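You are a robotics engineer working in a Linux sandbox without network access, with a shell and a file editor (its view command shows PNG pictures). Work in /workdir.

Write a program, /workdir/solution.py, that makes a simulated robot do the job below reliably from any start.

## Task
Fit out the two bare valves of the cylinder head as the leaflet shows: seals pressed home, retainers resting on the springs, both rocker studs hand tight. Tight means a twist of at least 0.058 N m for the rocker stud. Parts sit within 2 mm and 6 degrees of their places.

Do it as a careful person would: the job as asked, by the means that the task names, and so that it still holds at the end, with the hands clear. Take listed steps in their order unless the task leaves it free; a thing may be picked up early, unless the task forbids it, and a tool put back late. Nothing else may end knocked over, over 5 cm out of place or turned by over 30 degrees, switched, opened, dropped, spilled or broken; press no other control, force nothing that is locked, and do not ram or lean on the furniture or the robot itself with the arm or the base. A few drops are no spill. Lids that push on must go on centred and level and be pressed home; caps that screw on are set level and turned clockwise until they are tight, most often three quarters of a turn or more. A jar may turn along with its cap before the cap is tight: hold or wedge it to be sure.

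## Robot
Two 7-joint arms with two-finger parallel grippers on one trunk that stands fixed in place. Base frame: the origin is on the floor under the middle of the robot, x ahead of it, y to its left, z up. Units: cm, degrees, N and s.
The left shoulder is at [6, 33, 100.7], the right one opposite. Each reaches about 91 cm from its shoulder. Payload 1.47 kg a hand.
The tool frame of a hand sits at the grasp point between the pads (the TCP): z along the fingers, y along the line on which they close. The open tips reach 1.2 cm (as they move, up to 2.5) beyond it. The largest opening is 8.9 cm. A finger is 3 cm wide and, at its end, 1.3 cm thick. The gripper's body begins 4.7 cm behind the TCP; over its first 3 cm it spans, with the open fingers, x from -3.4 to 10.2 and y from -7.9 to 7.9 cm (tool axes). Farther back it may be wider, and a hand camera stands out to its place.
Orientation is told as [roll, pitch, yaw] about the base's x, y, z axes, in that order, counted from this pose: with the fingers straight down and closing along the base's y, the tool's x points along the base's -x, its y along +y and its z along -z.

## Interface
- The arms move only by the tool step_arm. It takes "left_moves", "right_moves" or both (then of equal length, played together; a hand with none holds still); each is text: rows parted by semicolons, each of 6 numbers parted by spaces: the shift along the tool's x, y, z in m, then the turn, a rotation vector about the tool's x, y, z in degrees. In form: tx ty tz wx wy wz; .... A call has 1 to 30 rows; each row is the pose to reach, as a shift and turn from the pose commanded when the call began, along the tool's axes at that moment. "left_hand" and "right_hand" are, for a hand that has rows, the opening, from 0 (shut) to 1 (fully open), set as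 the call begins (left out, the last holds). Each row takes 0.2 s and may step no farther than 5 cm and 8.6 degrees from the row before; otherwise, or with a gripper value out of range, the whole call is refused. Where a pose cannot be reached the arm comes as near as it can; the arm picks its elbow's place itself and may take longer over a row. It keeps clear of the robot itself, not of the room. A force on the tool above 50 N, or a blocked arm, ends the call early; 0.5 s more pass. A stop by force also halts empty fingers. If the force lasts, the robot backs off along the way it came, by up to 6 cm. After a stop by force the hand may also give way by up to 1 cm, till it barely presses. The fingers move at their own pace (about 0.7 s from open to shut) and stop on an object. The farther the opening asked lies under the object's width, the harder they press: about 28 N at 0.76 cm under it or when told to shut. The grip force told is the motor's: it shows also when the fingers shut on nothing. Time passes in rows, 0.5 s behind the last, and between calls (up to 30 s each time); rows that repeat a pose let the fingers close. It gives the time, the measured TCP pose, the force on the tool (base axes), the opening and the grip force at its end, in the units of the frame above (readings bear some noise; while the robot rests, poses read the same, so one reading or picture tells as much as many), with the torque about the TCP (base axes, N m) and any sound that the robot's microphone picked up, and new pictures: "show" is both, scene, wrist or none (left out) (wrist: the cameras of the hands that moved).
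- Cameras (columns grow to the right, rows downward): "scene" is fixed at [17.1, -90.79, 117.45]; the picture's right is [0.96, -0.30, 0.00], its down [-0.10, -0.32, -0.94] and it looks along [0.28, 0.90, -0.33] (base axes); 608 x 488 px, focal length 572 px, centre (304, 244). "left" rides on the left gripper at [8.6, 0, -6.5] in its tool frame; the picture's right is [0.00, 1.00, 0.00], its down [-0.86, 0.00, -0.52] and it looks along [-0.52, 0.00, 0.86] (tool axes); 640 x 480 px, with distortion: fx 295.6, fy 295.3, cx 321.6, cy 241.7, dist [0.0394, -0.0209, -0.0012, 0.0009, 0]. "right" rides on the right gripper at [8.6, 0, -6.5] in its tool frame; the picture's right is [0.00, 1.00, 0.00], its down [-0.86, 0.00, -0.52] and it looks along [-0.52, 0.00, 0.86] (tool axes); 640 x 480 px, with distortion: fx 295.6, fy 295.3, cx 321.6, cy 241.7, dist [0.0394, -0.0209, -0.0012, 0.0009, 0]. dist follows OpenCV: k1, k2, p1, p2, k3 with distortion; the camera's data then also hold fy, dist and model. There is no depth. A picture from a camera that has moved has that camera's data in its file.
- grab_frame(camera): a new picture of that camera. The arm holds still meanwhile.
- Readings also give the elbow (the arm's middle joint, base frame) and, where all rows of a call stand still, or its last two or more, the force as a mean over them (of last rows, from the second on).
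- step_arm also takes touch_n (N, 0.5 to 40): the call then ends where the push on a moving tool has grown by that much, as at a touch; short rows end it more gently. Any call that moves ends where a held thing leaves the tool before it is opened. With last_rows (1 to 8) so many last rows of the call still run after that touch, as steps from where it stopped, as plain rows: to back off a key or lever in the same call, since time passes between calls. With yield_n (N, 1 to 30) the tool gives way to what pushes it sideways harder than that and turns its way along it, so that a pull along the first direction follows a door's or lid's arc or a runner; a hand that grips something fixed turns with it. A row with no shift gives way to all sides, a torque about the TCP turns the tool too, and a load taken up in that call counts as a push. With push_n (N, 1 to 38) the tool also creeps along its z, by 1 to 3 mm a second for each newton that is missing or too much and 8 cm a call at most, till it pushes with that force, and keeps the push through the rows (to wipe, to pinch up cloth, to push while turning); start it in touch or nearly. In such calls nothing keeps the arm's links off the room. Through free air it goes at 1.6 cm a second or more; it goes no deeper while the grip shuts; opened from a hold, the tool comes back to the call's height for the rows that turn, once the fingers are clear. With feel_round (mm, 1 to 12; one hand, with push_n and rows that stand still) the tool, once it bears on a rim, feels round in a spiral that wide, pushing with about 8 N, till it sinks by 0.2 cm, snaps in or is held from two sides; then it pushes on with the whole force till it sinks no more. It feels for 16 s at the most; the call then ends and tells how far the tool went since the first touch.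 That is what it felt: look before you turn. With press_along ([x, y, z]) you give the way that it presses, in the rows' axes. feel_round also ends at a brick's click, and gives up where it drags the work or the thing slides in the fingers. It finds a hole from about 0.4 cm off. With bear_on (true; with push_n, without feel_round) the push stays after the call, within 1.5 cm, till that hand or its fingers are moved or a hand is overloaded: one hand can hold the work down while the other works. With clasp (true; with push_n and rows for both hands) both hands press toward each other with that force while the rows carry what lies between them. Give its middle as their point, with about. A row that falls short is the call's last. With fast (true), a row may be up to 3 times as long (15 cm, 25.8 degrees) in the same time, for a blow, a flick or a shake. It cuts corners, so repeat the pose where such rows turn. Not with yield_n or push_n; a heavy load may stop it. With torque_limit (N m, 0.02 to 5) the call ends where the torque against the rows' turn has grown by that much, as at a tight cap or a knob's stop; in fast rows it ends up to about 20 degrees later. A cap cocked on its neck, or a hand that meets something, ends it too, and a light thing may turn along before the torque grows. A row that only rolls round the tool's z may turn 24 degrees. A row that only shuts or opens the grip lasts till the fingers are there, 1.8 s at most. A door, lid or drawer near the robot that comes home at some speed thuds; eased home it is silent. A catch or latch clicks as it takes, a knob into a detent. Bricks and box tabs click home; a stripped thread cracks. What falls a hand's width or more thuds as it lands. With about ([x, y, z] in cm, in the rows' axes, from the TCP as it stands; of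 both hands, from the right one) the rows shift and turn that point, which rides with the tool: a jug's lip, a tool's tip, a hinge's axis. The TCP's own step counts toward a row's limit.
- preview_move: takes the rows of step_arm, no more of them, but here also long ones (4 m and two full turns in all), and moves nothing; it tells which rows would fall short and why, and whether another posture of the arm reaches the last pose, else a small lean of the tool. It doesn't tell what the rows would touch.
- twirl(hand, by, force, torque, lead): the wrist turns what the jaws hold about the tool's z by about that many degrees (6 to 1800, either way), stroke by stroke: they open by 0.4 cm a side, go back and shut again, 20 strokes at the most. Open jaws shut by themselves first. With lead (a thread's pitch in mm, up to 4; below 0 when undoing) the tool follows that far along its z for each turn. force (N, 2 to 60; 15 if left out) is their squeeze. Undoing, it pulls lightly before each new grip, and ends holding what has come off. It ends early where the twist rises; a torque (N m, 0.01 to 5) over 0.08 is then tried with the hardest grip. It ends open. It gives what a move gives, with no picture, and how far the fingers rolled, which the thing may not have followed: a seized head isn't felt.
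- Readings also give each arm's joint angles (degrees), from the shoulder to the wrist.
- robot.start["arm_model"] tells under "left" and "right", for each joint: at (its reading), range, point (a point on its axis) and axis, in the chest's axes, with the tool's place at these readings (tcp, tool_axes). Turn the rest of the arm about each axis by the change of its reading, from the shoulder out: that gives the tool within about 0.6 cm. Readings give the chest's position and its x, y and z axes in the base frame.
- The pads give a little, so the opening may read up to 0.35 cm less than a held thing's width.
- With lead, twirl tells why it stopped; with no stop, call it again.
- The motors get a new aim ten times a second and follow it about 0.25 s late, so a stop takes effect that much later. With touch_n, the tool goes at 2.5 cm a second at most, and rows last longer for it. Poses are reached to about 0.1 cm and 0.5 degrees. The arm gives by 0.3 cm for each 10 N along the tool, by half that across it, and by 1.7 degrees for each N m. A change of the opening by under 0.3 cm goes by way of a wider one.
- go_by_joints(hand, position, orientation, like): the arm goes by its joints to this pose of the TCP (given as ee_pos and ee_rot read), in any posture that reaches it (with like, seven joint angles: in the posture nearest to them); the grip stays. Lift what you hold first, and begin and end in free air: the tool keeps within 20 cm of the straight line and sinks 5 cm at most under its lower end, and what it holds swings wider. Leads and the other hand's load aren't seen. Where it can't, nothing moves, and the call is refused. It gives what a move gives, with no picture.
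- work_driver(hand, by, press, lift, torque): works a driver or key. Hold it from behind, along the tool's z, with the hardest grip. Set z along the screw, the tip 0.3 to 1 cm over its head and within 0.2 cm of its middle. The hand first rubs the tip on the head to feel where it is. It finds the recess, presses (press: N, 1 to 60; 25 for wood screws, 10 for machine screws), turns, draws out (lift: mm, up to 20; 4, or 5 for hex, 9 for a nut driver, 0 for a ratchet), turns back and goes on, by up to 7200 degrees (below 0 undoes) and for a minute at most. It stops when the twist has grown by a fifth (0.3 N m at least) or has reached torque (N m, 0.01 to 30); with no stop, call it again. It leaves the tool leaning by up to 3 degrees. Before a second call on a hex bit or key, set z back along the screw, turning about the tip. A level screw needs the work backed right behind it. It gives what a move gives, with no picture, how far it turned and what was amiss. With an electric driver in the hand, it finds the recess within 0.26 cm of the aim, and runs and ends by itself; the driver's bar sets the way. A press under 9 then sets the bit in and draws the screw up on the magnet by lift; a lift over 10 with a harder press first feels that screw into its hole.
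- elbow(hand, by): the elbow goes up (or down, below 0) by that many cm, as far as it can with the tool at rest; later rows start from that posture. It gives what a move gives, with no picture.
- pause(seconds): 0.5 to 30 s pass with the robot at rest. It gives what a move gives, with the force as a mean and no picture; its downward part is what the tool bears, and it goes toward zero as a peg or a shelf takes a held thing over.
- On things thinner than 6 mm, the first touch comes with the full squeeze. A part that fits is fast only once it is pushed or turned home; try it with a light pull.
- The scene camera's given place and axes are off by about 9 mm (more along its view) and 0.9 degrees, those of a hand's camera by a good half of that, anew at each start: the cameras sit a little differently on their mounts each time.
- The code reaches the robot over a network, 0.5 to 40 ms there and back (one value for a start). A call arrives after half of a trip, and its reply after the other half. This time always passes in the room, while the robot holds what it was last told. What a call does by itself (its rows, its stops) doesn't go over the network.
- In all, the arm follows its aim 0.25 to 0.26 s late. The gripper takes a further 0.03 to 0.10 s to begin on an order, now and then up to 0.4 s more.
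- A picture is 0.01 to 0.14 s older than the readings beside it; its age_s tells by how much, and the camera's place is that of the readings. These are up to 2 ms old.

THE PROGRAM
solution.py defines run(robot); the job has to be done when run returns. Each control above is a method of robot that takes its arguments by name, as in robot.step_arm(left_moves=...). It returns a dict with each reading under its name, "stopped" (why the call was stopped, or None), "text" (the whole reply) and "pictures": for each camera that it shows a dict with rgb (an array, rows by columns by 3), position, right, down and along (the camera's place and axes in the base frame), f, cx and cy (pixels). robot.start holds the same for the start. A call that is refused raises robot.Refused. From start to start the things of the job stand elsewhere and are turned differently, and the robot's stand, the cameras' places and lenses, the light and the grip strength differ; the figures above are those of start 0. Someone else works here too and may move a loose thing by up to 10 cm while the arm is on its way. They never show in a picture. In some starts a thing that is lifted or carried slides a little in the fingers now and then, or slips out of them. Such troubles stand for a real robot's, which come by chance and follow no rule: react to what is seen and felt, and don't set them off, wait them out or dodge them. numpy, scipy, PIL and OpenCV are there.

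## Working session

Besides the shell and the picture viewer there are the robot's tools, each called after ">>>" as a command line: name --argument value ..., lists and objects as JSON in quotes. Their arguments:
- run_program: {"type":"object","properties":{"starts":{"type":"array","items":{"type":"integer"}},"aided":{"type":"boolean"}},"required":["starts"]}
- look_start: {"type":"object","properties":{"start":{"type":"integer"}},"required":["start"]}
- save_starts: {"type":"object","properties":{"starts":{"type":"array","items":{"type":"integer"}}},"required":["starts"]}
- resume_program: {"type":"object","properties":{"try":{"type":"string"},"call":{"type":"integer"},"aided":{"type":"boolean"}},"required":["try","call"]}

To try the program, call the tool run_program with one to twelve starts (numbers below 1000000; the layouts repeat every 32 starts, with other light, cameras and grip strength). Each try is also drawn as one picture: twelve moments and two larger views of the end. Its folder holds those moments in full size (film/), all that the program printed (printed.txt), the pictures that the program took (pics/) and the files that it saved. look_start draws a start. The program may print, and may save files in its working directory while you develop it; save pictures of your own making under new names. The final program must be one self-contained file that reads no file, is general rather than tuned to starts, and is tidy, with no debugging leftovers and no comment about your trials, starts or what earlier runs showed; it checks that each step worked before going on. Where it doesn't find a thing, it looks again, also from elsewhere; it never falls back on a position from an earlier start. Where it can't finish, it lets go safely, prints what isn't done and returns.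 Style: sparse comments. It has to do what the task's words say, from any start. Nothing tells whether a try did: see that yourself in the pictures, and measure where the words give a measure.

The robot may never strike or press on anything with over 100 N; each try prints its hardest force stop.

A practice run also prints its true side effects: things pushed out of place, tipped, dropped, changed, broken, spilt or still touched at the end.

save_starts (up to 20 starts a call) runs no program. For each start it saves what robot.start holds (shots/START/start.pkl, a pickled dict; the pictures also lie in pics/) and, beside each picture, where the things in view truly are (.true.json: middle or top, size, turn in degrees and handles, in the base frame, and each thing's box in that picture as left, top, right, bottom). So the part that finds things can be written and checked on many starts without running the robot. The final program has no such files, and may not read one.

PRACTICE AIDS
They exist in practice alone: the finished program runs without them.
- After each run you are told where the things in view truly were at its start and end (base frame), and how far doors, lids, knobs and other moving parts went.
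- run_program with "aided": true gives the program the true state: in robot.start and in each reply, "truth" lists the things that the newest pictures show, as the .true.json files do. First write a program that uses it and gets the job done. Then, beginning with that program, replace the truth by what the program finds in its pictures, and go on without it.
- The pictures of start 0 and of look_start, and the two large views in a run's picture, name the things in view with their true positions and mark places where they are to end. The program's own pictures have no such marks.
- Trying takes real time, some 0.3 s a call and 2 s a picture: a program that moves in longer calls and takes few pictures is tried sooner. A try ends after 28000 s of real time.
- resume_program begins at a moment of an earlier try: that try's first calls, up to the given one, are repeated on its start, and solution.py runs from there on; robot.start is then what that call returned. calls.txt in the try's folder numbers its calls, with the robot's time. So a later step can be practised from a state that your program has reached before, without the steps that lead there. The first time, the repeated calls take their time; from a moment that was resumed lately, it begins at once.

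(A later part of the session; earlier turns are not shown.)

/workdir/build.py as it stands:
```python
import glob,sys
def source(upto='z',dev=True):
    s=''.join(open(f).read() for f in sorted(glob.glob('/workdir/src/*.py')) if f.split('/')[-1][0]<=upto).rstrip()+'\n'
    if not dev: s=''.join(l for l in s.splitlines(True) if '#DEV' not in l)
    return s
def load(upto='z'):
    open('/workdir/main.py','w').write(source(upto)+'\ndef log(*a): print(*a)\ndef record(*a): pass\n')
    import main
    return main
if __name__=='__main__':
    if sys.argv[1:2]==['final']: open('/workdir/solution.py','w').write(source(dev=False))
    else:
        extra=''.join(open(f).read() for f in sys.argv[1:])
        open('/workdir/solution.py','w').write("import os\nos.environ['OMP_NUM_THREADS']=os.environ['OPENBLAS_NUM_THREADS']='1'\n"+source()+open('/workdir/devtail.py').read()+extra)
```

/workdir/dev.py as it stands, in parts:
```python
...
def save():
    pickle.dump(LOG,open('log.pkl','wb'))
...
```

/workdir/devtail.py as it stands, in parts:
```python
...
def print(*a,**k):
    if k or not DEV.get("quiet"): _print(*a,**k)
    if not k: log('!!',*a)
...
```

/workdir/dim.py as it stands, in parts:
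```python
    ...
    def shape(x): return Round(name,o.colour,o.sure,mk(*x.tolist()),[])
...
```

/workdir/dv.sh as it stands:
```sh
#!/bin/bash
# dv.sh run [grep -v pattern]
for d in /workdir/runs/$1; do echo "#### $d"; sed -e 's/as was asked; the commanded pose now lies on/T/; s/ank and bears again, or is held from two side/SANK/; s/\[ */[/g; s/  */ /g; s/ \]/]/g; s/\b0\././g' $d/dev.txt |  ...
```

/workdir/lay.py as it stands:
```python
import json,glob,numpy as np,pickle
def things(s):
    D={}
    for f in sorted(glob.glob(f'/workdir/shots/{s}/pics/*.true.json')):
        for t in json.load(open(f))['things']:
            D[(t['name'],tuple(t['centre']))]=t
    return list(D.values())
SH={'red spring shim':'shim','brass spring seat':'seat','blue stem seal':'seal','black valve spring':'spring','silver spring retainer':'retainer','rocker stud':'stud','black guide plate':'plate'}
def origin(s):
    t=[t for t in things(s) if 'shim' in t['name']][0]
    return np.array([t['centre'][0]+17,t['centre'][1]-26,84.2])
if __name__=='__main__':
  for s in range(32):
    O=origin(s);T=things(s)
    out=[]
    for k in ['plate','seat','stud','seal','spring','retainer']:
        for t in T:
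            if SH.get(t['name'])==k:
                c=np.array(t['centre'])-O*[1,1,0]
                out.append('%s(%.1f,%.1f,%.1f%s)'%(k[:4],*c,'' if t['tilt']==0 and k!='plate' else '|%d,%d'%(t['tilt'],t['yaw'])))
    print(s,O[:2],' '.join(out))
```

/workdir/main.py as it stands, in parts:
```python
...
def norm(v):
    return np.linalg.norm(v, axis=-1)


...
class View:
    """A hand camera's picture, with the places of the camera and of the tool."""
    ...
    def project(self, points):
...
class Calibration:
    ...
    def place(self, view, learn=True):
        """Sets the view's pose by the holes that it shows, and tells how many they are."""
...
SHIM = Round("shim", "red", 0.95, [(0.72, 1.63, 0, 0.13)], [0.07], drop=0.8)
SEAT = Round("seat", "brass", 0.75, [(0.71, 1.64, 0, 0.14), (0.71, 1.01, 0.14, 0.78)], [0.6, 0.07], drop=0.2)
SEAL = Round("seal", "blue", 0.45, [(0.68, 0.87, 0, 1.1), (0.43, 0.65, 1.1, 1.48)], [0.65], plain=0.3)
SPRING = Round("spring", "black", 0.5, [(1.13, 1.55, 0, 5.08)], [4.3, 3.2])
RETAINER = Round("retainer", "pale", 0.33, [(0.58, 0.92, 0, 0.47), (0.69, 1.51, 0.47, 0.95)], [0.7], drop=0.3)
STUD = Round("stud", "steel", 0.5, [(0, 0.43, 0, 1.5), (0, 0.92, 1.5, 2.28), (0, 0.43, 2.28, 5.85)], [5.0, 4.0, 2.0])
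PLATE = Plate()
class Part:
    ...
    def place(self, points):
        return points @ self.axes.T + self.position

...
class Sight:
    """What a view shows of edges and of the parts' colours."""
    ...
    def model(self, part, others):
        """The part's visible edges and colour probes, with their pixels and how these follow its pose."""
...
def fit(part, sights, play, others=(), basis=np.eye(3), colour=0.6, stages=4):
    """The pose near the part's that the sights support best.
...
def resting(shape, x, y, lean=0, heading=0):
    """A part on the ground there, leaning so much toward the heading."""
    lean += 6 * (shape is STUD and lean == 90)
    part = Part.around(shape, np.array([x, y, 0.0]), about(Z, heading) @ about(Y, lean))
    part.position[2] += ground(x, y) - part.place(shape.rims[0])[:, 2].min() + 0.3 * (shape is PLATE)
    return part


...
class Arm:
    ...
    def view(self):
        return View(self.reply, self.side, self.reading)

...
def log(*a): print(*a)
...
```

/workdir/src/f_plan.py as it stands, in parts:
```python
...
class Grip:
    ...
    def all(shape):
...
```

```bash
cd /workdir && f(){ ./dv.sh "$1" 'LAND|SKIP|survey|held|  low|placed' | awk -v a=$2 -v b=$3 '$1>=a && $1<=b' | cut -c1-150; }; echo 196; f 030_start196 147 258; echo 193; f 030_start193 102 239; echo 202; f 030_start202 159 300
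```

```text
196
147 370 plan == seat [-18. 10.2 -8.9] left b0 e0.3/.0 c2.8(1.1,.7,.7) t12 gap1.3 way2 
151 408 pick seat h2 s1.17 d [. -.02 .01] at [-17.94 10.14 -9.28] l10.3 ERR [. -.01 .01] l10
154 412 pick off [.05 .03 .05] False
155 414 grip 2.12/2.02 27.7 [-.1, .0, -.8]
160 420 low [-.03 .03 5.52] [-.3, -.1, -.2] T [-.1 .04 5.56] l2
164 426 low [.05 -.01 .05] T [.2, .2, .7] T [-. -.06 -.04] l1
166 428 plan == seat [-12.5 17. -10.8] right b142 e-.2/-1.1 c18.2(3.3,2.2,5.4) t38 gap1.3 way2 REST [-24. 24. -10.]
170 468 pick seat h2 s0.77 d [-.09 -.01 -.02] at [-12.49 17.03 -10.44] l169.3 ERR [-.06 -.07 -.03] l0
173 474 pick off [.01 -.03 -.14] True
174 475 grip 2.60/3.28 27.8 [-1.4, 1.2, 3.9]
176 480 !! the fingers missed the seat
192 519 plan == seat [-12.4 16.7 -10.8] right b142 e-.2/-1.1 c18.3(3.3,2.3,5.4) t38 gap1.3 way2 REST [-24. 24. -10.]
197 562 pick seat h3 s0.80 d [-.18 .04 -.01] at [-12.48 16.74 -10.44] l169.6 ERR [-.15 -.06 -.02] l0
200 568 pick off [.15 .04 -.19] True
201 569 grip 2.10/3.28 25.9 [-.3, .0, 4.9]
203 573 !! the fingers missed the seat
219 611 plan == seat [-12.2 16.9 -10.8] right b142 e-.2/-1.1 c18.2(3.3,2.3,5.4) t38 gap1.3 way5 REST [-24. 24. -10.]
223 656 pick seat h2 s0.55 d [-.03 .01 -.01] at [-12.17 16.92 -10.43] l170.0 ERR [-.04 -.08 -.02] l0
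226 661 pick off [.08 .04 -.14] True
227 663 grip 2.10/3.28 26.3 [-1.2, .5, 4.5]
229 667 !! the fingers missed the seat
245 708 plan == seat [-12.2 17. -10.8] right b142 e-.2/-1.1 c18.2(3.3,2.2,5.4) t38 gap1.3 way5 REST [-24. 24. -10.]
252 753 pick seat h2 s0.58 d [.08 .42 -.01] at [-12. 17.42 -10.44] l168.7 ERR [.02 .31 -.02] l0
255 759 pick off [-.1 -.01 .01] True
256 760 grip 2.13/3.28 28.1 [1.0, .6, 4.6]
258 764 !! the fingers missed the seat
193
102 255 plan == seat [-17. 21.2 -8.2] right b0 e0.3/.0 c3.0(1.1,.9,.7) t0 gap1.3 way2 
107 294 pick seat h2 s1.21 d [.01 -.03 -.] at [-16.97 21.14 -8.57] l0.4 ERR [.03 -.06 .02] l0
109 298 pick off [-.09 -.02 .] False
110 299 grip 2.13/2.02 23.8 [-.7, .7, .6]
116 306 low [. -.06 5.57] [.4, .3, .8] T [-. -.15 5.56] l1
119 312 low [-.01 -.01 .07] T [.9, .3, .3] T [. -.05 -.04] l0
121 314 plan == seat [-13.1 15.6 -9.9] right b-38 e1.2/.8 c12.5(5.6,1.7,2.3) t10 gap1.3 way2 REST [-24. 4. -11.]
123 326 pick seat h2 s1.08 d [.07 -.06 -.] at [-13.31 15.56 -10.26] l37.4 ERR [.13 -.04 -.05] l38
126 331 pick off [.04 .06 .06] False
127 332 grip 2.06/2.02 23.6 [.8, -.2, 2.1]
129 335 !! the seat slipped from the fingers
150 397 plan == stud [-13.1 11.7 -8.3] left b0 e4.5/.0 c1.7(.0,.3,.5) t0 gap1.3 way2 REST [-24. 4. -8.]
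153 433 pick stud h3 s0.85 d [.06 -. .01] at [-13.06 11.63 -11.18] l0.5 ERR [.03 .05 .04] l0
156 438 pick off [-.04 -.01 .02] False
157 438 grip .97/.86 24.3 [-.3, .8, .0]
160 442 !! the stud slipped from the fingers
180 486 plan == seat [-13.3 15.4 -10.5] right b135 e-.3/-1.1 c14.6(3.3,1.7,5.0) t12 gap1.3 way2 REST [-24. 22. -10.]
181 486 right hand would fall short: row 7, 8, 9, 10, 11, 12 (row 7: the arm would meet the other arm; short by 1.2 cm and 14.0 degrees; no clear post
182 486 plan == seat [-13.3 15.4 -10.5] right b135 e-.3/-1.1 c15.2(3.3,1.7,5.6) t12 gap1.3 way2 REST [-24. 12. -10.]
183 486 right hand would fall short: row 7, 8, 9, 10, 11, 12 (row 7: the arm would meet the other arm; short by .2 cm and 3.0 degrees; no clear postur
184 486 plan == seat [-13.3 15.4 -10.5] right b135 e-.3/-1.1 c15.6(3.3,1.7,6.0) t12 gap1.3 way2 REST [-24. 12. -10.]
185 486 right hand would fall short: row 8, 9, 10, 11, 12, 13 (row 8: the arm would meet the other arm; short by 1.3 cm and 24.0 degrees; no clear pos
186 486 plan == seat [-13.3 15.4 -10.5] right b135 e-.3/-1.1 c17.5(3.3,1.7,6.6) t12 gap1.3 way2 REST [-16. 39. -10.]
187 486 right hand would fall short: row 8, 9, 10, 11 (row 8: the arm would meet the other arm; short by 1.0 cm and 7.0 degrees; no clear posture reac
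188 486 plan == seat [-13.3 15.4 -10.5] left b135 e-.3/-1.0 c18.0(3.4,3.6,4.9) t12 gap1.3 way2 REST [-24. 12. -10.]
195 609 pick seat h3 s0.91 d [.23 -.05 .] at [-12.93 15.39 -10.18] l151.7 ERR [-.02 -.01 -.62] l36
199 615 pick off [.03 .02 -.08] False
200 616 grip 3.22/3.28 23.7 [.1, .1, -.6]
206 629 put down [-.06 -.06 3.22] T [. -.7 3.32] l110
228 676 plan == seat [-24.2 6.5 -10.8] left b142 e-.2/-1.1 c17.1(3.3,1.6,5.0) t38 gap1.3 way2 REST [-16. 39. -10.]
233 715 pick seat h0 s0.56 d [.01 -.84 -.01] at [-24.21 5.69 -10.44] l175.4 ERR [. -.74 -.02] l0
236 721 pick off [.01 .05 -.12] True
237 722 grip .01/3.28 18.6 [.7, -.3, 2.8]
239 726 !! the fingers missed the seat
202
159 455 REOPEN guide plate
159 455 plan == seat [-17. 21.2 -8.2] right b0 e0.3/1.4 c3.9(1.7,.2,1.7) t0 gap1.3 way2 
164 497 pick seat h1 s1.25 d [.05 -.12 .01] at [-16.93 21.07 -8.59] l0.5 ERR [.07 -.13 -.] l0
167 502 pick off [.08 .05 .04] False
168 503 grip 2.09/2.02 27.4 [-.6, .2, .6]
172 509 low [-.06 .04 5.64] [.4, -.2, -.2] T [. .04 5.56] l1
174 512 low [.1 .03 1.47] T [.1, -.6, -.3] T [.1 .04 1.46] l1
175 518 low [-.02 .03 -.04] SANK [1.0, .6, -.4] T [.01 -.05 -.04] l0
182 542 fish down [-.87 -.08 -.] True 30 left
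184 544 fish in [-.63 -.13 -.08] True [-.9, -.9, 1.1]
185 545 fish grip .02 [-1.9, -.6, 3.1]
188 549 fish out [-3.22 .01 .22] .02 stopped in row 1 (left hand): the force on the tool changed (array([-8.7, 13.4, -10.8]), 0, 93.0, array([-8.97076
208 600 REOPEN guide plate
214 643 fish down [-.92 -.02 -.08] True 30 left
216 645 fish in [-.54 -.2 -.09] True [.8, -1.4, 1.8]
217 646 fish grip .0 [-.4, -.3, 2.4]
219 649 fish out [-3.31 -.06 .15] .0 (array([-8.4, 13.1, -10.8]), 0, 97.0, array([-8.72385008, 13.35987962, -10.7036132]))
239 696 REOPEN guide plate
247 751 fish down [-.91 -.14 -.05] True 30 left
249 753 fish in [-.62 -.13 -.03] True [-.9, .0, 1.0]
250 754 fish grip .0 [-.1, .5, 3.5]
252 758 fish out [-3.52 -.09 .02] .0 stopped in row 1 (left hand): the force on the tool changed (array([-8.3, 12.9, -10.8]), 0, 97.0, array([-8.47807
288 860 REOPEN guide plate
294 903 fish down [-.79 .01 -.08] True 30 left
296 906 fish in [.16 .01 -.15] True [-1.2, -.5, -.7]
297 907 fish grip .01 [-3.9, -.2, 4.9]
298 909 fish out [-2.91 .03 .07] .01 (array([-8. , 12.9, -10.8]), 0, 98.0, array([-8.35847339, 12.88588034, -10.68216751]))
```

```bash
cd /workdir && f(){ ./dv.sh "$1" 'LAND|SKIP|survey|held|  low|placed' | awk -v a=$2 -v b=$3 '$1>=a && $1<=b' | cut -c1-150; }; echo 210; f 030_start210 52 100;  f 030_start210 147 335; echo 212; f 030_start212 205 328; echo 214; f 030_start214 156 285
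```

```text
210
 52 133 plan == seat [-16.9 21.2 -8.2] right b0 e0.3/.0 c4.0(1.1,.5,.4) t0 gap1.3 way2 REST [-24. 12. -11.]
 54 165 pick seat h2 s1.26 d [-.04 -.02 .01] at [-16.99 21.19 -8.54] l1.7 ERR [.02 -. .05] l0
 57 170 pick off [.02 .02 .04] False
 58 171 grip 2.10/2.02 28.2 [1.4, 1.2, -.1]
 63 179 put down [.12 .02 .03] T [. -.1 .01] l0
 65 182 !! there is no way to take the shim
 83 255 !! there is no way to take the shim
100 322 plan == guide plate [-16.9 -23.2 -8.1] left b38 e1.0/2.2 c3.2(.8,1.0,1.1) t37 gap1.3 way2 
147 431 REOPEN shim
147 431 plan == seat [-24. 11.9 -10.8] left b12 e0.6/-1.4 c4.7(2.3,.6,1.6) t11 gap1.3 way2 
152 471 pick seat h0 s1.12 d [-.02 .01 .01] at [-24.01 11.92 -11.19] l2.0 ERR [-.01 .03 -.] l0
155 476 pick off [-.03 .01 .05] False
156 477 grip .02/2.02 22.1 [.2, -.1, .0]
158 481 !! the fingers missed the seat
178 526 REOPEN shim
178 526 plan == seat [-11.5 6.7 -10.8] left b142 e-.6/-1.2 c21.7(5.1,4.6,5.7) t38 gap1.3 way5 REST [-24. -24. -10.]
183 566 pick seat h4 s1.03 d [.19 .02 .01] at [-11.24 6.79 -10.41] l174.4 ERR [.23 .06 -.1] l176
187 572 pick off [.08 -.07 .05] False
188 572 grip .91/3.28 27.7 [-.1, -1.0, 4.2]
190 577 !! the fingers missed the seat
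208 618 REOPEN shim
208 618 plan == seat [-22.3 6. -10.8] left b12 e0.6/-1.4 c5.7(2.3,1.6,1.6) t11 gap0.7 way2 
218 673 pick seat h0 s0.99 d [.06 .19 .01] at [-22.27 6.19 -11.19] l4.4 ERR [.04 .22 -.] l0
220 677 pick off [.01 -.01 -.03] False
221 678 grip 2.08/2.02 28.0 [.4, .3, .1]
226 684 low [.03 -.08 5.55] [.7, -.8, .2] T [-. -.06 5.46] l1
229 689 low [.02 -.04 -.1] T [.4, -.3, .0] T [-. -.06 -.14] l0
231 691 plan == seat [-11.7 6.5 -10.6] right b135 e-.7/-1.2 c17.3(4.3,3.3,4.8) t40 gap1.3 way5 REST [-24. 12. -10.]
236 734 pick seat h4 s0.92 d [.09 -.02 .] at [-11.59 6.58 -10.21] l168.3 ERR [.06 -.08 .01] l168
238 738 pick off [-. -.1 -.01] False
239 740 grip 3.27/3.28 27.5 [-.2, -.6, .3]
245 753 put down [-. .08 1.13] T [-.1 .2 1.22] l73
266 803 plan == seat [-22.4 10.2 -10.8] right b142 e-.2/-1.1 c16.5(3.3,2.0,5.0) t38 gap1.3 way2 REST [-24. 12. -10.]
272 844 pick seat h6 s1.24 d [.01 .02 .] at [-22.4 10.25 -10.42] l179.3 ERR [. .05 -.01] l180
275 850 pick off [.06 .05 -.12] True
276 851 grip 3.27/3.28 28.1 [-.8, -.1, 4.2]
280 862 put down [.03 .02 .91] T [. .1 .92] l76
298 907 plan == seat [-25. 13.3 -10.8] left b18 e0.7/-1.4 c5.9(2.9,.7,1.5) t18 gap1.3 way2 
300 938 pick seat h0 s1.15 d [-.01 -.04 .] at [-25.02 13.22 -11.2] l1.4 ERR [-.02 -.08 -.01] l0
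302 943 pick off [-.1 -.08 .07] False
303 944 grip 2.09/2.02 28.1 [.0, .8, -.2]
305 946 DROP seat [-18.8 10.7 -1.1] l0
307 948 !! the seat slipped from the fingers
322 985 plan == seat [-24.2 12.8 -10.8] right b142 e-.4/-1.4 c15.9(3.4,1.3,5.2) t38 gap1.3 way2 REST [-24. 12. -10.]
325 1021 pick seat h0 s1.26 d [-.06 .12 -.01] at [-24.23 12.9 -10.43] l179.6 ERR [-.03 .09 -.02] l180
328 1027 pick off [-.01 -.01 .06] False
329 1028 grip 3.21/3.28 28.3 [.1, -.9, -.1]
333 1037 put down [.05 -.08 1.23] T [-.1 . 1.12] l76
212
205 538 REOPEN guide plate
205 538 plan == seat [-17.2 11. -8.8] left b0 e0.3/.5 c2.7(1.3,.4,1.0) t8 gap1.3 way2 
208 574 pick seat h2 s1.19 d [-.06 -.01 -.] at [-17.26 11.07 -9.23] l10.7 ERR [-.08 .01 .05] l11
211 579 pick off [-.04 .02 -.09] False
212 580 grip 2.18/2.02 28.1 [.3, -.1, .6]
216 586 low [-.04 -.06 5.53] [1.1, .3, -.3] T [-.1 .05 5.46] l4
218 590 low [-.01 -.05 .14] T [.1, .2, .2] T [-. -.06 .06] l1
220 592 plan == stud [-11.3 10.2 -8.2] left b6 e4.5/-.1 c2.4(.1,1.1,.0) t6 gap1.3 way2 REST [-24. 14. -8.]
222 624 pick stud h5 s0.77 d [.01 .02 .] at [-11.25 10.25 -11.15] l0.0 ERR [.05 -.05 .07] l0
224 629 pick off [-.1 -.1 .05] False
225 630 grip .96/.86 27.6 [-.4, -.3, -.1]
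230 637 put down [-.03 .01 -.02] T [-.11 .1 .08] l3
236 656 fish down [-.94 .08 -.08] True 30 left
238 658 fish in [-.84 .04 -.03] True [-.8, .4, .8]
239 659 fish grip .0 [.3, -.8, .8]
241 663 fish out [-3.26 .07 .16] .0 stopped in row 2 (left hand): the force on the tool changed (array([-7.9, 13.7, -10.8]), 180, -127.0, array([-7.94
267 758 fish down [-.82 -.01 -.04] True 30 left
269 760 fish in [-.82 -.14 -.02] True [-.4, -.3, .5]
270 761 fish grip .0 [.1, -.5, -1.2]
272 764 fish out [-3.4 -.13 .21] .0 stopped in row 2 (left hand): the force on the tool changed (array([-7.9, 13.7, -10.8]), 180, -127.0, array([-7.92
294 818 REOPEN guide plate
301 869 fish down [-.93 .04 -.06] True 30 left
303 872 fish in [-.87 .13 -.06] True [-.7, .0, .4]
304 872 fish grip .0 [-.5, .1, 1.2]
306 876 fish out [-3.21 .17 .1] .0 stopped in row 2 (left hand): the force on the tool changed (array([-7.9, 13.7, -10.8]), 180, -127.0, array([-7.936
328 931 REOPEN guide plate
328 931 plan == stud [-24.1 14.2 -8.3] right b12 e4.5/-.1 c0.6(.2,.1,.3) t11 gap1.3 way2 
214
156 478 REOPEN guide plate
156 478 plan == seat [-17. 21.2 -8.2] right b0 e0.3/.0 c2.5(1.1,.7,.7) t0 gap1.3 way2 
158 510 pick seat h1 s1.21 d [.09 -.06 -.] at [-16.89 21.14 -8.56] l1.1 ERR [.12 -.07 .03] l0
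160 514 pick off [.05 .08 .1] False
161 515 grip 2.13/2.02 27.7 [-.8, -.4, .7]
165 521 low [.07 -.03 5.47] [1.1, .1, -1.0] T [-. .05 5.46] l1
168 526 low [-.01 .05 .] T [-.3, .0, -.4] T [-. .05 -.04] l0
170 528 plan == seat [-11.6 12.5 -10.6] right b135 e-.7/-1.2 c19.1(4.3,4.7,5.5) t39 gap1.3 way5 REST [-24. 22. -10.]
171 528 right hand would fall short: row 11, 12, 13, 14, 15, 16 (row 11: the arm would meet the other arm; short by 1.7 cm and 25.0 degrees; no clear 
172 528 plan == seat [-11.6 12.5 -10.6] right b135 e-.7/-1.2 c21.8(4.3,4.7,5.8) t39 gap1.3 way5 REST [-16. 39. -10.]
173 528 right hand would fall short: row 11, 12, 13, 14, 15, 16 (row 11: the arm would meet the other arm; short by 2.5 cm and 19.0 degrees; no clear 
174 528 plan == seat [-11.6 12.5 -10.6] right b135 e-.7/-1.2 c23.4(4.3,4.7,7.4) t39 gap1.3 way5 REST [-16. 39. -10.]
175 528 right hand would fall short: row 12, 13, 14, 15 (row 12: the arm would meet the other arm; short by 5.2 cm and 36.0 degrees; another posture o
176 528 plan == seat [-11.6 12.5 -10.6] right b135 e-.9/-1.0 c24.2(6.8,4.6,5.8) t39 gap1.3 way5 REST [-24. -18. -10.]
178 652 pick seat h2 s0.64 d [.1 -.05 -.01] at [-11.42 12.52 -10.21] l167.4 ERR [.14 -.06 .01] l167
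180 657 pick off [-.03 -.01 -.] False
181 658 grip 3.20/3.28 27.7 [.1, .2, .5]
186 672 put down [-.05 -.06 1.53] T [-.1 -. 1.52] l76
207 719 REOPEN guide plate
207 719 plan == seat [-22.1 -19.8 -10.8] left b142 e-.2/-1.1 c18.7(3.3,3.5,6.0) t38 gap1.3 way2 REST [-24. -18. -10.]
208 719 left hand would fall short: row 3, 4, 5, 6, 7, 8, 9, 10, 11, 12, 13, 14 (row 3: the arm would meet the other arm; short by 1.6 cm and 8.0 degr
209 719 left hand would fall short: row 3, 4, 5 (row 3: the arm would meet the other arm; short by 1.6 cm and 8.0 degrees; no clear posture reaches th
209 719 plan == seat [-22.1 -19.8 -10.8] right b180 e0.7/.5 c23.1(1.3,2.8,1.9) t0 gap1.3 way2 REST [-24. 22. -11.]
215 790 pick seat h1 s1.24 d [.05 .07 .01] at [-22. -19.76 -10.41] l178.8 ERR [.09 .04 -.] l180
218 795 pick off [-.12 -.19 -.05] True
219 796 grip 3.24/2.02 27.4 [.7, -.5, .4]
221 800 !! the fingers missed the seat
241 846 REOPEN guide plate
241 846 plan == seat [-22. -19.9 -10.8] right b180 e0.7/.5 c23.1(1.3,2.8,1.9) t0 gap1.3 way2 REST [-24. 22. -11.]
247 885 pick seat h1 s1.24 d [-. -. .01] at [-22.01 -19.94 -10.41] l178.8 ERR [.08 -.03 -.] l180
250 891 pick off [.06 .07 -.04] True
251 892 grip 3.15/2.02 28.4 [-.7, .9, .6]
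253 896 !! the fingers missed the seat
273 941 REOPEN guide plate
273 941 plan == seat [-22. -19.9 -10.8] right b180 e0.7/.5 c23.1(1.3,2.8,1.9) t0 gap1.3 way2 REST [-24. 22. -11.]
279 982 pick seat h1 s1.22 d [-.03 .01 .01] at [-22.06 -19.85 -10.41] l178.2 ERR [.03 .05 -.] l180
282 988 pick off [-.16 -.04 -.08] True
283 989 grip 3.20/2.02 27.8 [.1, .0, .9]
285 993 !! the fingers missed the seat
```

```bash
cd /workdir && cat sl.py; python3 sl.py '030*' | cut -c1-200; ls runs/030_start196 runs/030_start196/pics | head -20; du -sh runs; df -h /workdir | tail -1; ls -la runs/030_start196/*.pkl
```

```text
import pickle,sys,glob,numpy as np
for d in sorted(sum([glob.glob('runs/'+a) for a in sys.argv[1:]],[])):
    try: lines=open(d+'/dev.txt').read().splitlines()
    except FileNotFoundError: continue
    S=[(int(l.split()[0]),l.split('the ')[1].split(' slipped')[0]) for l in lines if 'slipped' in l]
    if not S: continue
    L=[]
    with open(d+'/log.pkl','rb') as f:
        try:
            while True: L.append(pickle.load(f))
        except EOFError: pass
    o=np.array([float(v) for v in [l for l in lines if 'survey' in l][0].split('] [')[1].split(']')[0].split()])
    for n,name in S:
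        k=n-1
        while k>0 and 'left the tool' not in str(L[k][3].get('stopped')) and k>n-4: k-=1
        if 'left the tool' not in str(L[k][3].get('stopped')): k=n-1
        side='left' if 'left_moves' in L[k][2] else 'right'
        p=np.array(L[k][3][side+'_ee_pos'])-o
        seen={}
        for m in range(n+2,min(n+16,len(L))):
            T=[t for t in L[m][3].get('truth',[]) if t['name'].endswith(name)]
            if len(T)>=len(seen): seen=T
        print(d[5:],n,name,np.round(p),[(np.round(np.array(t['centre'])-o,1).tolist(),t['tilt']) for t in seen])
030_start193 35 shim [0. 8. 9.] [([-0.0, 8.0, 0.2], 0)]
030_start193 83 seat [-13.  14.   4.] [([-17.0, 21.2, -8.1], 0), ([-13.2, 15.6, -9.8], 38)]
030_start193 129 seat [-12.  16.  -5.] [([-0.0, 7.9, 0.6], 0), ([-13.1, 15.4, -9.8], 36)]
030_start193 160 stud [-24.   4.  -2.] [([-24.1, 3.1, -8.2], 0), ([-11.3, -23.3, -8.2], 0)]
030_start193 269 stud [-23.   2.   2.] [([-20.3, 20.1, -83.3], 96), ([-11.3, -23.3, -8.2], 0)]
030_start193 383 seal [-1.  7. 10.] [([-0.5, 10.9, 0.8], 180), ([-23.7, -19.8, -10.4], 0)]
030_start193 526 spring [-16.  -5.   6.] []
030_start193 578 retainer [-17. -16.  -1.] []
030_start196 50 guide plate [7. 6. 7.] [([8.0, 4.6, 0.6], 3)]
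030_start196 128 seat [-7. 13.  8.] [([-12.5, 17.0, -10.9], 0), ([-18.0, 10.2, -9.0], 10)]
030_start196 288 stud [-10. -30.   2.] [([-21.5, -17.4, -8.4], 0), ([-9.1, -29.3, -8.4], 0)]
030_start196 339 stud [-12.  -9.   9.] [([-17.2, -13.2, -8.9], 96), ([4.6, 8.0, 5.0], 0)]
030_start196 456 spring [-15.   8.   7.] [([-53.3, 28.2, -82.7], 90), ([-11.4, -8.8, -8.8], 0)]
030_start196 579 retainer [-9.  2.  7.] [([-22.0, -10.0, -10.8], 0), ([-17.0, -9.4, -8.5], 0)]
030_start196 717 retainer [-16.  18.  -4.] [([0.0, 8.0, 5.2], 0), ([-0.1, 3.2, 2.9], 0)]
030_start199 35 shim [0. 8. 9.] [([0.0, 7.9, 0.2], 0)]
030_start199 62 guide plate [6. 5. 7.] [([12.0, 8.5, -10.5], 0)]
030_start199 191 stud [ -6. -12.  12.] [([-12.1, -19.4, -10.3], 96), ([4.6, 7.9, 5.2], 0)]
030_start199 268 seal [-10.   9.   7.] [([-11.7, 18.0, -10.4], 0), ([-23.2, 6.1, -10.4], 0)]
030_start199 316 seal [-11.  16.   4.] [([-10.9, 16.5, -10.4], 0), ([0.0, 7.9, 1.9], 0)]
030_start199 394 retainer [-2.  7. 11.] [([-3.4, 4.1, 1.1], 157), ([-17.0, -9.6, -8.3], 0)]
030_start199 480 retainer [ 0.  3. 11.] [([-3.0, 3.7, 0.6], 180), ([0.1, 7.9, 5.4], 0)]
030_start199 505 retainer [-4.  4.  6.] [([-3.1, 3.1, 0.7], 177), ([0.1, 7.9, 5.4], 0)]
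030_start202 54 guide plate [-15. -23.   0.] [([-12.5, -20.0, -9.5], 19)]
030_start202 142 seat [-6. 10.  9.] [([-17.0, 21.2, -8.1], 0), ([-8.9, 13.4, -10.7], 0)]
030_start202 332 stud [ 4.  8. 12.] [([4.6, 8.0, 5.2], 0), ([-11.5, -2.8, -8.2], 0)]
030_start202 537 spring [-0.  8. 13.] [([0.1, 8.0, 3.0], 0), ([-26.1, -2.1, -8.6], 0)]
030_start202 613 spring [-26.  -2.   1.] [([0.1, 8.0, 3.0], 0), ([-26.3, -1.8, -8.6], 0)]
030_start202 673 retainer [-11.  -6.   7.] [([0.1, 7.9, 5.4], 0), ([-11.8, -9.1, -10.6], 0)]
030_start210 35 shim [-11.  19.   6.] [([-12.4, 23.3, -9.8], 40)]
030_start210 131 seat [-9.  9.  8.] [([-24.0, 11.8, -10.5], 0), ([-11.5, 6.6, -10.4], 176)]
030_start210 307 seat [-12.   7.   6.] [([-0.0, 7.8, 0.7], 0), ([-24.2, 12.7, -10.5], 180)]
030_start210 384 stud [ -8. -25.  11.] [([-4.9, -31.0, -10.1], 96), ([4.6, 7.9, 5.4], 0)]
030_start210 461 seal [-0.  8. 10.] [([-0.0, 7.9, 2.2], 0), ([-13.1, 22.2, -10.2], 0)]
030_start210 669 spring [-15.   2.   7.] [([-0.0, 8.0, 3.1], 3), ([24.9, -21.8, -82.3], 90)]
030_start210 764 retainer [-11.  -5.   6.] [([-17.5, -3.0, -8.8], 4), ([-9.7, -10.6, -10.4], 0)]
030_start212 38 shim [-0.  8. 10.] [([-0.1, 7.9, 1.6], 30)]
030_start212 79 guide plate [ -7. -13.   8.] [([-11.4, -18.0, -10.6], 158)]
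030_start212 188 seat [-4. 10. 11.] [([-17.3, 11.0, -8.8], 11), ([-8.0, 13.7, -10.7], 180)]
030_start212 493 seal [-1.  3. 10.] [([-1.1, 0.3, 1.0], 90), ([-0.1, 8.0, 1.9], 0)]
030_start212 516 seal [-3.  1.  9.] [([-11.9, -4.2, -10.2], 90), ([-0.1, 8.0, 1.9], 0)]
030_start212 585 spring [-0.  8. 13.] [([-0.2, 7.9, 3.0], 0), ([-22.4, -10.2, -8.6], 0)]
030_start212 673 spring [-16.  -6.   5.] [([-0.2, 7.9, 3.0], 0), ([-26.7, -14.5, -8.6], 180)]
030_start212 729 retainer [-9. -1.  7.] []
030_start214 52 guide plate [ -9. -14.   6.] [([-12.7, -18.4, -9.6], 149)]
030_start214 137 seat [-6. 11.  9.] [([-16.9, 21.3, -8.2], 0), ([-11.5, 12.6, -10.6], 167)]
030_start214 332 stud [-19.  11.   4.] [([-21.7, 18.0, -10.4], 96), ([4.7, 8.1, 5.1], 0)]
030_start214 440 seal [-0.  8. 10.] [([0.3, 8.1, 4.9], 35), ([-12.6, 33.4, -10.5], 0)]
030_start214 649 spring [-17.   4.   6.] [([-21.6, 2.8, -8.7], 0), ([-21.5, 2.3, -3.6], 0)]
030_start214 729 spring [-13.   5.   7.] [([-35.7, 12.4, -78.1], 90), ([0.2, 8.1, 2.9], 0)]
030_start214 794 retainer [-11.  -1.   5.] [([-11.8, -3.8, -10.7], 0), ([-17.3, -11.8, -9.1], 0)]
030_start214 846 retainer [-15. -12.   3.] [([0.1, 8.1, 5.3], 0), ([-17.3, -11.8, -9.1], 0)]
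030_start220 46 guide plate [5. 6. 7.] [([5.1, 1.2, 2.4], 34)]
030_start220 128 seat [ 0.  8. 10.] [([-17.0, 21.2, -8.2], 0), ([0.0, 8.0, 0.5], 0)]
030_start220 309 stud [-23. -22.   2.] [([-22.6, -22.0, -8.3], 0), ([-24.6, 6.6, -10.4], 96)]
030_start220 343 stud [-16. -14.   6.] [([-31.6, -66.8, -83.4], 96), ([-24.6, 6.6, -10.4], 96)]
030_start220 455 seal [-8. 10.  8.] [([-15.0, 11.7, -8.9], 0), ([-26.5, 26.9, -10.5], 0)]
030_start220 504 seal [-8.  7.  7.] [([-26.6, 13.3, -10.3], 90), ([0.0, 8.0, 1.8], 0)]
030_start220 551 spring [-23.  22.   1.] [([-16.9, -14.5, -7.1], 0), ([-35.8, 14.4, -78.1], 90)]
030_start220 664 retainer [-17.  -3.  -1.] [([-14.3, 0.2, -9.1], 180), ([-17.0, -9.5, -8.4], 0)]
runs/030_start196:
calls.txt
dev.txt
film
film.png
fits.pkl
log.pkl
pics
printed.txt
solution.py
states.pkl
surveys.pkl

runs/030_start196/pics:
000_left.json
000_left.png
000_right.json
000_right.png
000_scene.json
000_scene.png
5.4G	runs
/dev/vda        252G  7.0G   75G   9% /
-rw-r--r-- 1 agent agent  97960924 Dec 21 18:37 runs/030_start196/fits.pkl
-rw-r--r-- 1 agent agent   3093721 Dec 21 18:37 runs/030_start196/log.pkl
-rw-r--r-- 1 agent agent    315871 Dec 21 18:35 runs/030_start196/states.pkl
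-rw-r--r-- 1 agent agent 243665893 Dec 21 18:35 runs/030_start196/surveys.pkl
```

```bash
cd /workdir && cat > mk30.py <<'E'
# cases for offline perception: the first survey after each slip, with the truth
import pickle,glob,sys,os,numpy as np
from lay import SH,origin
os.makedirs('cases',exist_ok=True)
def load(p):
    with open(p,'rb') as f:
        try:
            while True: yield pickle.load(f)
        except EOFError: pass
for d in sorted(glob.glob('runs/'+sys.argv[1])):
    s=int(d.split('start')[1]);o=origin(s%32)
    L={n:(kw,r) for n,name,kw,r in load(d+'/log.pkl')}
    slips=[(int(l.split()[0]),l.split('the ')[1].split(' slipped')[0]) for l in open(d+'/dev.txt') if 'slipped' in l]
    for n,views,loose,fitted,cal in load(d+'/surveys.pkl'):
        hit=[x for x in slips if n-32<x[0]<n];slips=[x for x in slips if x not in hit]
        if not hit: continue
        T={}
        for m in range(hit[-1][0]+1,n+1):
            if m in L and L[m][0].get('show'):
                for t in L[m][1].get('truth',[]):
                    if t['name'] in SH: T[t['name'],tuple(np.round(t['centre']))]=(SH[t['name']],np.array(t['centre'])-o,t['tilt'],t['yaw'])
        pickle.dump(dict(views=views,loose=loose,fitted=fitted,truth=list(T.values()),name=hit[-1][1].split()[-1]),open(f'cases/{s}_{n}.pkl','wb'))
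E
python3 mk30.py '030*'; ls cases | wc -l
cat > t30.py <<'E'
import os
os.environ['OMP_NUM_THREADS']=os.environ['OPENBLAS_NUM_THREADS']='1'
import build,sys,pickle,glob,time
if not os.environ.get('NB'): build.load()
from main import *
cv2.setNumThreads(1)
S={s.name.split()[-1]:s for s in(SHIM,PLATE,SEAT,STUD,SEAL,SPRING,RETAINER)}
def P(t): return Part(S[t[0].split()[-1]],t[1],t[2])
def mid(p): return p.middle if p.shape.round else p.place(np.array([1.1,0,.6]))
def case(k):
    c=pickle.load(open(f'cases/{k}.pkl','rb'));V=[]
    for d in c['views']: v=View.__new__(View);v.__dict__.update(d);V.append(v)
    c['views']=V;c['loose']=[P(t) for t in c['loose']];c['fitted']=[P(t) for t in c['fitted']];return c
def ok(p,t): return p.shape is S[t[0]] and norm(mid(p)-t[1])<.5 and min(abs(p.lean-t[2]),abs(180-p.lean-t[2]) if p.shape in(SHIM,SPRING) else 99)<12
def judge(c,parts):
    T=[t for t in c['truth'] if t[1][2]>-20]
    return (['%s%s l%d'%(t[0],np.round(t[1],1).tolist(),t[2]) for t in T if not any(ok(p,t) for p in parts+c['fitted'])],
            ['%s%s l%d s%.2f'%(p.shape.name[-6:],np.round(mid(p),1).tolist(),p.lean,p.score) for p in parts if not any(ok(p,t) for t in T)])
if __name__=='__main__':
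  for f in sorted(glob.glob('cases/*.pkl')):
    k=f[6:-4];c=case(k);m,w=judge(c,c['loose'])
    if m or w: print(k,c['name'],'MISS',*m,'FALSE',*w)
E
python3 t30.py | sed 's/, /,/g' | cut -c1-230
```

```text
59
193_150 seat MISS retainer[-17.0,-4.9,-8.4] l0 seat[-13.1,15.4,-9.9] l36 FALSE seat[-13.4,15.4,-10.4] l145 s0.00 tainer[-17.1,-4.9,-8.5] l12 s0.00
193_180 stud MISS seat[-13.1,15.4,-9.9] l36 FALSE seat[-13.3,15.4,-10.5] l147 s0.00
193_286 stud MISS retainer[-17.0,-4.9,-8.4] l0 seat[-22.9,9.2,-10.8] l0 FALSE seat[-22.8,9.2,-10.8] l180 s0.00 tainer[-17.1,-4.9,-8.5] l13 s0.00
193_400 seal MISS seal[-0.5,10.9,0.7] l180 FALSE seal[-9.4,18.8,-10.1] l68 s0.00
193_542 spring MISS FALSE seal[-9.4,16.9,-10.0] l60 s0.00 spring[-9.9,27.7,-8.7] l0 s0.00 spring[-25.9,-6.9,-9.6] l89 s0.00 tainer[-16.9,-15.9,-9.1] l0 s0.00 tainer[-17.0,-4.9,-8.4] l0 s0.00
193_596 retainer MISS FALSE tainer[-10.7,-21.6,-10.7] l0 s0.00 tainer[-17.0,-4.9,-8.4] l0 s0.00
196_147 seat MISS seat[-12.5,17.1,-10.8] l0 FALSE seat[-12.5,17.0,-10.8] l180 s0.00
196_304 stud MISS seat[-11.9,17.4,-10.8] l0 FALSE seat[-11.9,17.4,-10.8] l180 s0.00
196_355 stud MISS seat[-11.9,17.4,-10.8] l0 stud[-17.2,-13.2,-8.8] l96 FALSE seat[-11.9,17.4,-10.8] l180 s0.00
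196_473 spring MISS seat[-11.9,17.4,-10.8] l0 stud[-17.2,-13.2,-8.8] l96 FALSE spring[5.9,21.8,1.5] l90 s0.00
196_596 retainer MISS seat[-11.9,17.4,-10.8] l0 stud[-17.2,-13.2,-8.8] l96 FALSE spring[7.3,6.6,1.6] l90 s0.00
196_66 plate MISS plate[8.0,4.6,0.7] l3 FALSE  plate[6.1,4.8,2.8] l0 s0.00
199_207 stud MISS plate[11.9,8.6,-10.6] l0 FALSE
199_284 seal MISS plate[11.9,8.6,-10.6] l0 stud[-12.1,-19.3,-10.4] l96 FALSE
199_332 seal MISS plate[11.9,8.6,-10.6] l0 stud[-12.1,-19.3,-10.4] l96 FALSE
199_411 retainer MISS retainer[-3.4,4.2,1.0] l157 plate[11.9,8.6,-10.6] l0 stud[-12.1,-19.3,-10.4] l96 FALSE tainer[-3.2,4.2,0.5] l180 s0.00
199_496 retainer MISS plate[11.9,8.6,-10.6] l0 stud[-12.1,-19.3,-10.4] l96 FALSE
199_521 retainer MISS plate[11.9,8.6,-10.6] l0 stud[-12.1,-19.3,-10.4] l96 FALSE
199_79 plate MISS plate[11.9,8.6,-10.6] l0 FALSE
202_159 seat MISS plate[-12.5,-20.0,-9.6] l19 FALSE
202_348 stud MISS plate[-12.5,-20.0,-9.6] l19 stud[4.6,8.0,5.1] l0 FALSE
202_555 spring MISS seat[-8.0,12.9,-10.8] l0 plate[-12.5,-20.0,-9.6] l19 stud[6.6,1.6,0.8] l96 seal[0.0,8.0,1.8] l0 FALSE seal[-9.3,-17.7,-10.1] l68 s0.00
202_630 spring MISS seat[-8.0,12.9,-10.8] l0 plate[-12.5,-20.0,-9.6] l19 stud[6.6,1.6,0.8] l96 FALSE
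202_689 retainer MISS seat[-8.0,12.9,-10.8] l0 plate[-12.5,-20.0,-9.6] l19 stud[6.6,1.6,0.8] l96 FALSE
202_78 plate MISS plate[-12.5,-20.0,-9.6] l19 FALSE
210_147 seat MISS seal[-13.1,22.3,-10.5] l0 FALSE seal[-13.1,22.2,-10.3] l89 s0.00
210_322 seat MISS shim[-12.4,23.4,-10.1] l40 seal[-13.1,22.3,-10.5] l0 FALSE seal[-13.1,22.2,-10.3] l89 s0.00
210_402 stud MISS shim[-12.4,23.4,-10.1] l40 seal[-13.1,22.3,-10.5] l0 FALSE seal[-13.1,22.2,-10.3] l89 s0.00
210_477 seal MISS retainer[-16.2,-13.5,-9.1] l0 shim[-12.4,23.4,-10.1] l40 seal[0.0,8.0,1.9] l0 seal[-13.1,22.3,-10.5] l0 FALSE seal[-13.1,22.2,-10.3] l89 s0.00 seal[-9.4,16.9,-10.0] l68 s0.00 tainer[-16.1,-13.4,-9.0] l14 s0.00
210_688 spring MISS seat[-21.6,9.9,-10.8] l180 shim[1.4,5.1,0.2] l177 seal[0.0,8.0,2.9] l0 FALSE spring[7.2,6.2,1.6] l90 s0.00
210_780 retainer MISS seat[-21.6,9.9,-10.8] l180 shim[1.4,5.1,0.2] l177 seal[0.0,8.0,2.9] l0 FALSE spring[7.2,6.6,1.6] l89 s0.00
212_205 seat MISS plate[6.0,5.8,1.9] l180 FALSE
212_508 seal MISS plate[7.5,5.5,1.8] l176 FALSE
212_531 seal MISS plate[7.5,5.5,1.8] l176 FALSE
212_601 spring MISS seat[-7.9,13.7,-10.8] l180 plate[7.5,5.5,1.8] l176 seal[0.0,8.0,1.8] l0 FALSE seal[-9.5,17.0,-10.0] l61 s0.00
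212_690 spring MISS seat[-7.9,13.7,-10.8] l180 plate[7.5,5.5,1.8] l176 FALSE
212_746 retainer MISS FALSE tainer[-11.9,2.8,-10.7] l0 s0.00
212_95 plate MISS plate[-11.3,-18.0,-10.7] l158 FALSE  plate[-11.2,-18.0,-10.8] l1 s0.00
214_156 seat MISS plate[-12.8,-18.5,-9.6] l149 FALSE
214_355 stud MISS plate[-12.8,-18.5,-9.6] l149 FALSE
214_461 seal MISS plate[-12.8,-18.5,-9.6] l149 seal[0.2,8.0,4.9] l35 FALSE seal[-9.3,16.9,-10.0] l60 s0.00
214_668 spring MISS seat[-22.1,-19.9,-10.8] l180 spring[-21.6,2.2,-3.6] l0 plate[-12.8,-18.5,-9.6] l149 seal[0.0,7.9,2.9] l0 FALSE
214_71 plate MISS plate[-12.8,-18.5,-9.6] l149 FALSE
214_748 spring MISS seat[-22.1,-19.9,-10.8] l180 plate[-12.8,-18.5,-9.6] l149 seal[0.0,7.9,2.9] l0 FALSE seal[-9.5,16.9,-10.0] l61 s0.00
214_816 retainer MISS seat[-22.1,-19.9,-10.8] l180 retainer[-17.4,-11.9,-9.1] l0 plate[-12.8,-18.5,-9.6] l149 seal[0.0,7.9,2.9] l0 FALSE tainer[-22.0,-19.9,-10.7] l0 s0.00 spring[4.3,-22.3,1.5] l89 s0.00
214_863 retainer MISS plate[-12.8,-18.5,-9.6] l149 seal[0.0,7.9,2.9] l0 FALSE
220_145 seat MISS shim[0.0,8.0,0.1] l0 plate[5.1,1.2,2.4] l34 FALSE
220_329 stud MISS plate[7.5,1.0,1.5] l35 FALSE
220_358 stud MISS plate[7.5,1.0,1.5] l35 FALSE
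220_475 seal MISS plate[7.5,1.0,1.5] l35 FALSE
220_523 seal MISS plate[7.5,1.0,1.5] l35 FALSE
220_567 spring MISS plate[7.5,1.0,1.5] l35 FALSE
220_65 plate MISS plate[5.1,1.2,2.4] l34 FALSE
220_682 retainer MISS plate[7.5,1.0,1.5] l35 FALSE
```

```bash
cd /workdir && cat > t31.py <<'E'
from t30 import *
from PIL import Image
def crops(c,pt,parts=(),n=6,R=2.6,size=150):
    V=[v for v in c['views'] if (np.abs(v.project(np.array(pt,float))-[320,220])<[305,205]).all()]
    V=sorted(V,key=lambda v:norm(v.eye-pt))[:n];row=[]
    for v in V:
        u=v.project(np.array(pt,float));r=R*v.focal[0]/((pt-v.eye)@v.axes[:,2]);k=size/2/r
        im=cv2.warpAffine(v.rgb,np.array([[k,0,size/2-k*u[0]],[0,k,size/2-k*u[1]]]),(size,size),flags=cv2.INTER_CUBIC)
        for p,col in zip(parts,((0,255,0),(255,0,255))):
            m=Sight(v).model(p,[])
            if m:
                for q in (m[0][:len(m[2])]-u)*k+size/2: cv2.circle(im,(int(q[0]),int(q[1])),0,col,-1)
        row.append(im)
    return np.concatenate(row+[np.zeros((size,size,3),np.uint8)]*(n-len(row)),1)
if __name__=='__main__':
    rows=[]
    for k,pt in (('193_150',(-13.1,15.4,-9.9)),('193_286',(-22.9,9.2,-10.8)),('196_147',(-12.5,17.1,-10.8)),('210_147',(-24,11.9,-10.8)),('210_147',(-11.5,6.7,-10.7)),('210_322',(-24.2,12.8,-10.8)),('210_147',(-13.1,22.3,-10.5))):
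        c=case(k);rows.append(crops(c,np.array(pt)))
        sights=sorted([Sight(v) for v in c['views']],key=lambda s:norm(s.view.eye-pt))[:5]
        for l in (0,180):
            p=fit(resting(SEAT,*pt[:2],l),sights,(.2,.2,.05,1,1,0));print(k,l,'s%.2f e%.2f'%(p.score,p.edge_score),np.round(p.middle,2),end=' | ')
        print()
    Image.fromarray(np.concatenate(rows)).save('v/c.png')
E
python3 t31.py
```

```text
193_150 0 s0.73 e0.26 [-13.08  15.55 -10.78] | 193_150 180 s0.76 e0.28 [-13.26  15.44 -10.8 ] | 
193_286 0 s1.17 e0.63 [-22.89   9.15 -10.81] | 193_286 180 s1.19 e0.64 [-22.85   9.16 -10.85] | 
196_147 0 s1.16 e0.59 [-12.46  17.05 -10.8 ] | 196_147 180 s1.16 e0.57 [-12.47  17.04 -10.85] | 
210_147 0 s1.18 e0.65 [-23.99  11.92 -10.79] | 210_147 180 s1.11 e0.60 [-23.95  11.91 -10.85] | 
210_147 0 s0.84 e0.38 [-11.36   6.72 -10.76] | 210_147 180 s1.25 e0.71 [-11.48   6.75 -10.79] | 
210_322 0 s0.91 e0.41 [-24.18  12.76 -10.78] | 210_322 180 s1.29 e0.74 [-24.17  12.77 -10.81] | 
210_147 0 s0.07 e0.08 [-12.96  22.25 -10.8 ] | 210_147 180 s0.21 e0.22 [-12.52  22.76 -10.78] | 
```

View /workdir/v/c.png

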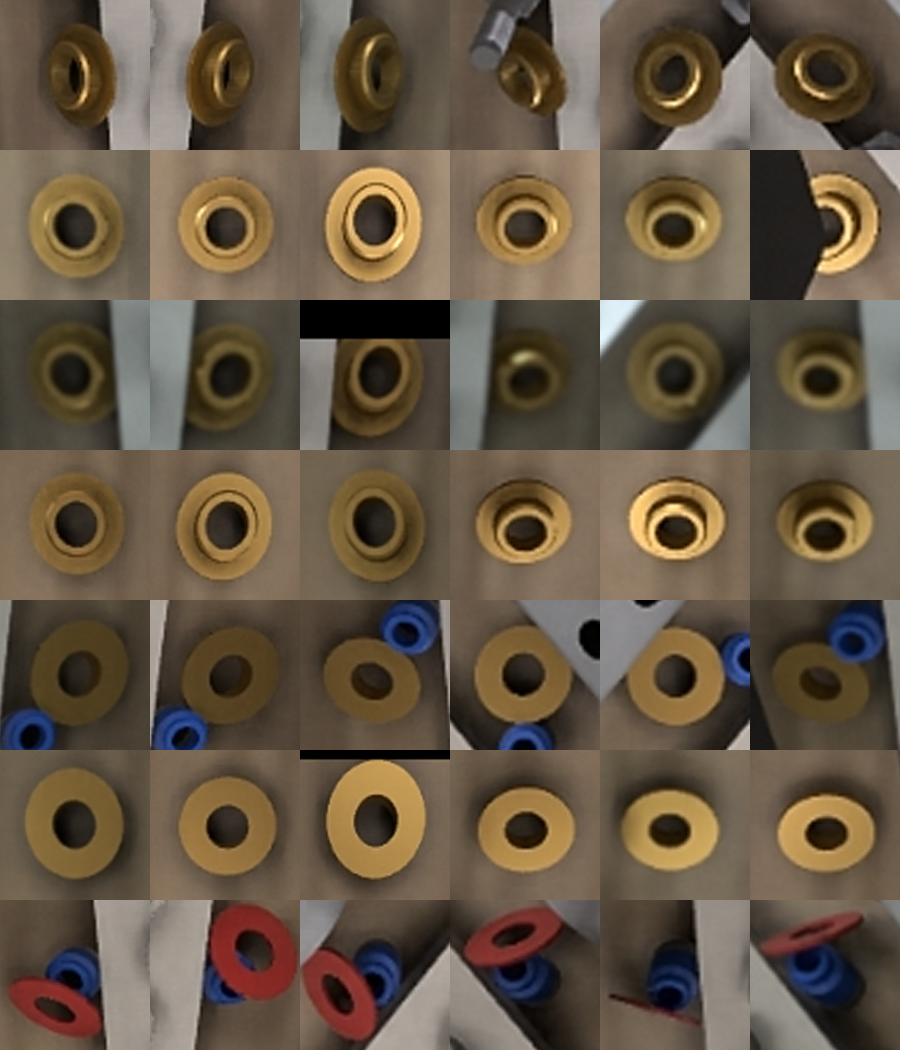

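```bash
cd /workdir && cat > t32.py <<'E'
from t31 import *
rows=[]
for k,pt,R in (('196_355',(-17.2,-13.2,-8.8),4),('202_555',(6.6,1.6,.8),4),('202_78',(-12.5,-20,-9.6),5),('212_95',(-11.3,-18,-10.7),5),('214_71',(-12.8,-18.5,-9.6),5),('196_66',(8,4.6,.7),5),('220_65',(5.1,1.2,2.4),5)):
    c=case(k);rows.append(crops(c,np.array(pt),R=R,size=170))
    print(k,[t for t in c['truth'] if norm(t[1]-pt)<.3])
Image.fromarray(np.concatenate(rows)).save('v/c.png')
E
python3 t32.py
```

```text
196_355 [('stud', array([-17.2, -13.2,  -8.8]), 96, -134.0)]
202_555 [('stud', array([6.6, 1.6, 0.8]), 96, 173.0)]
202_78 [('plate', array([-12.5, -20. ,  -9.6]), 19, -163.0)]
212_95 [('plate', array([-11.3, -18. , -10.7]), 158, -89.0)]
214_71 [('plate', array([-12.8, -18.5,  -9.6]), 149, -144.0)]
196_66 [('plate', array([8. , 4.6, 0.7]), 3, -90.0)]
220_65 [('plate', array([5.1, 1.2, 2.4]), 34, -90.0)]
```

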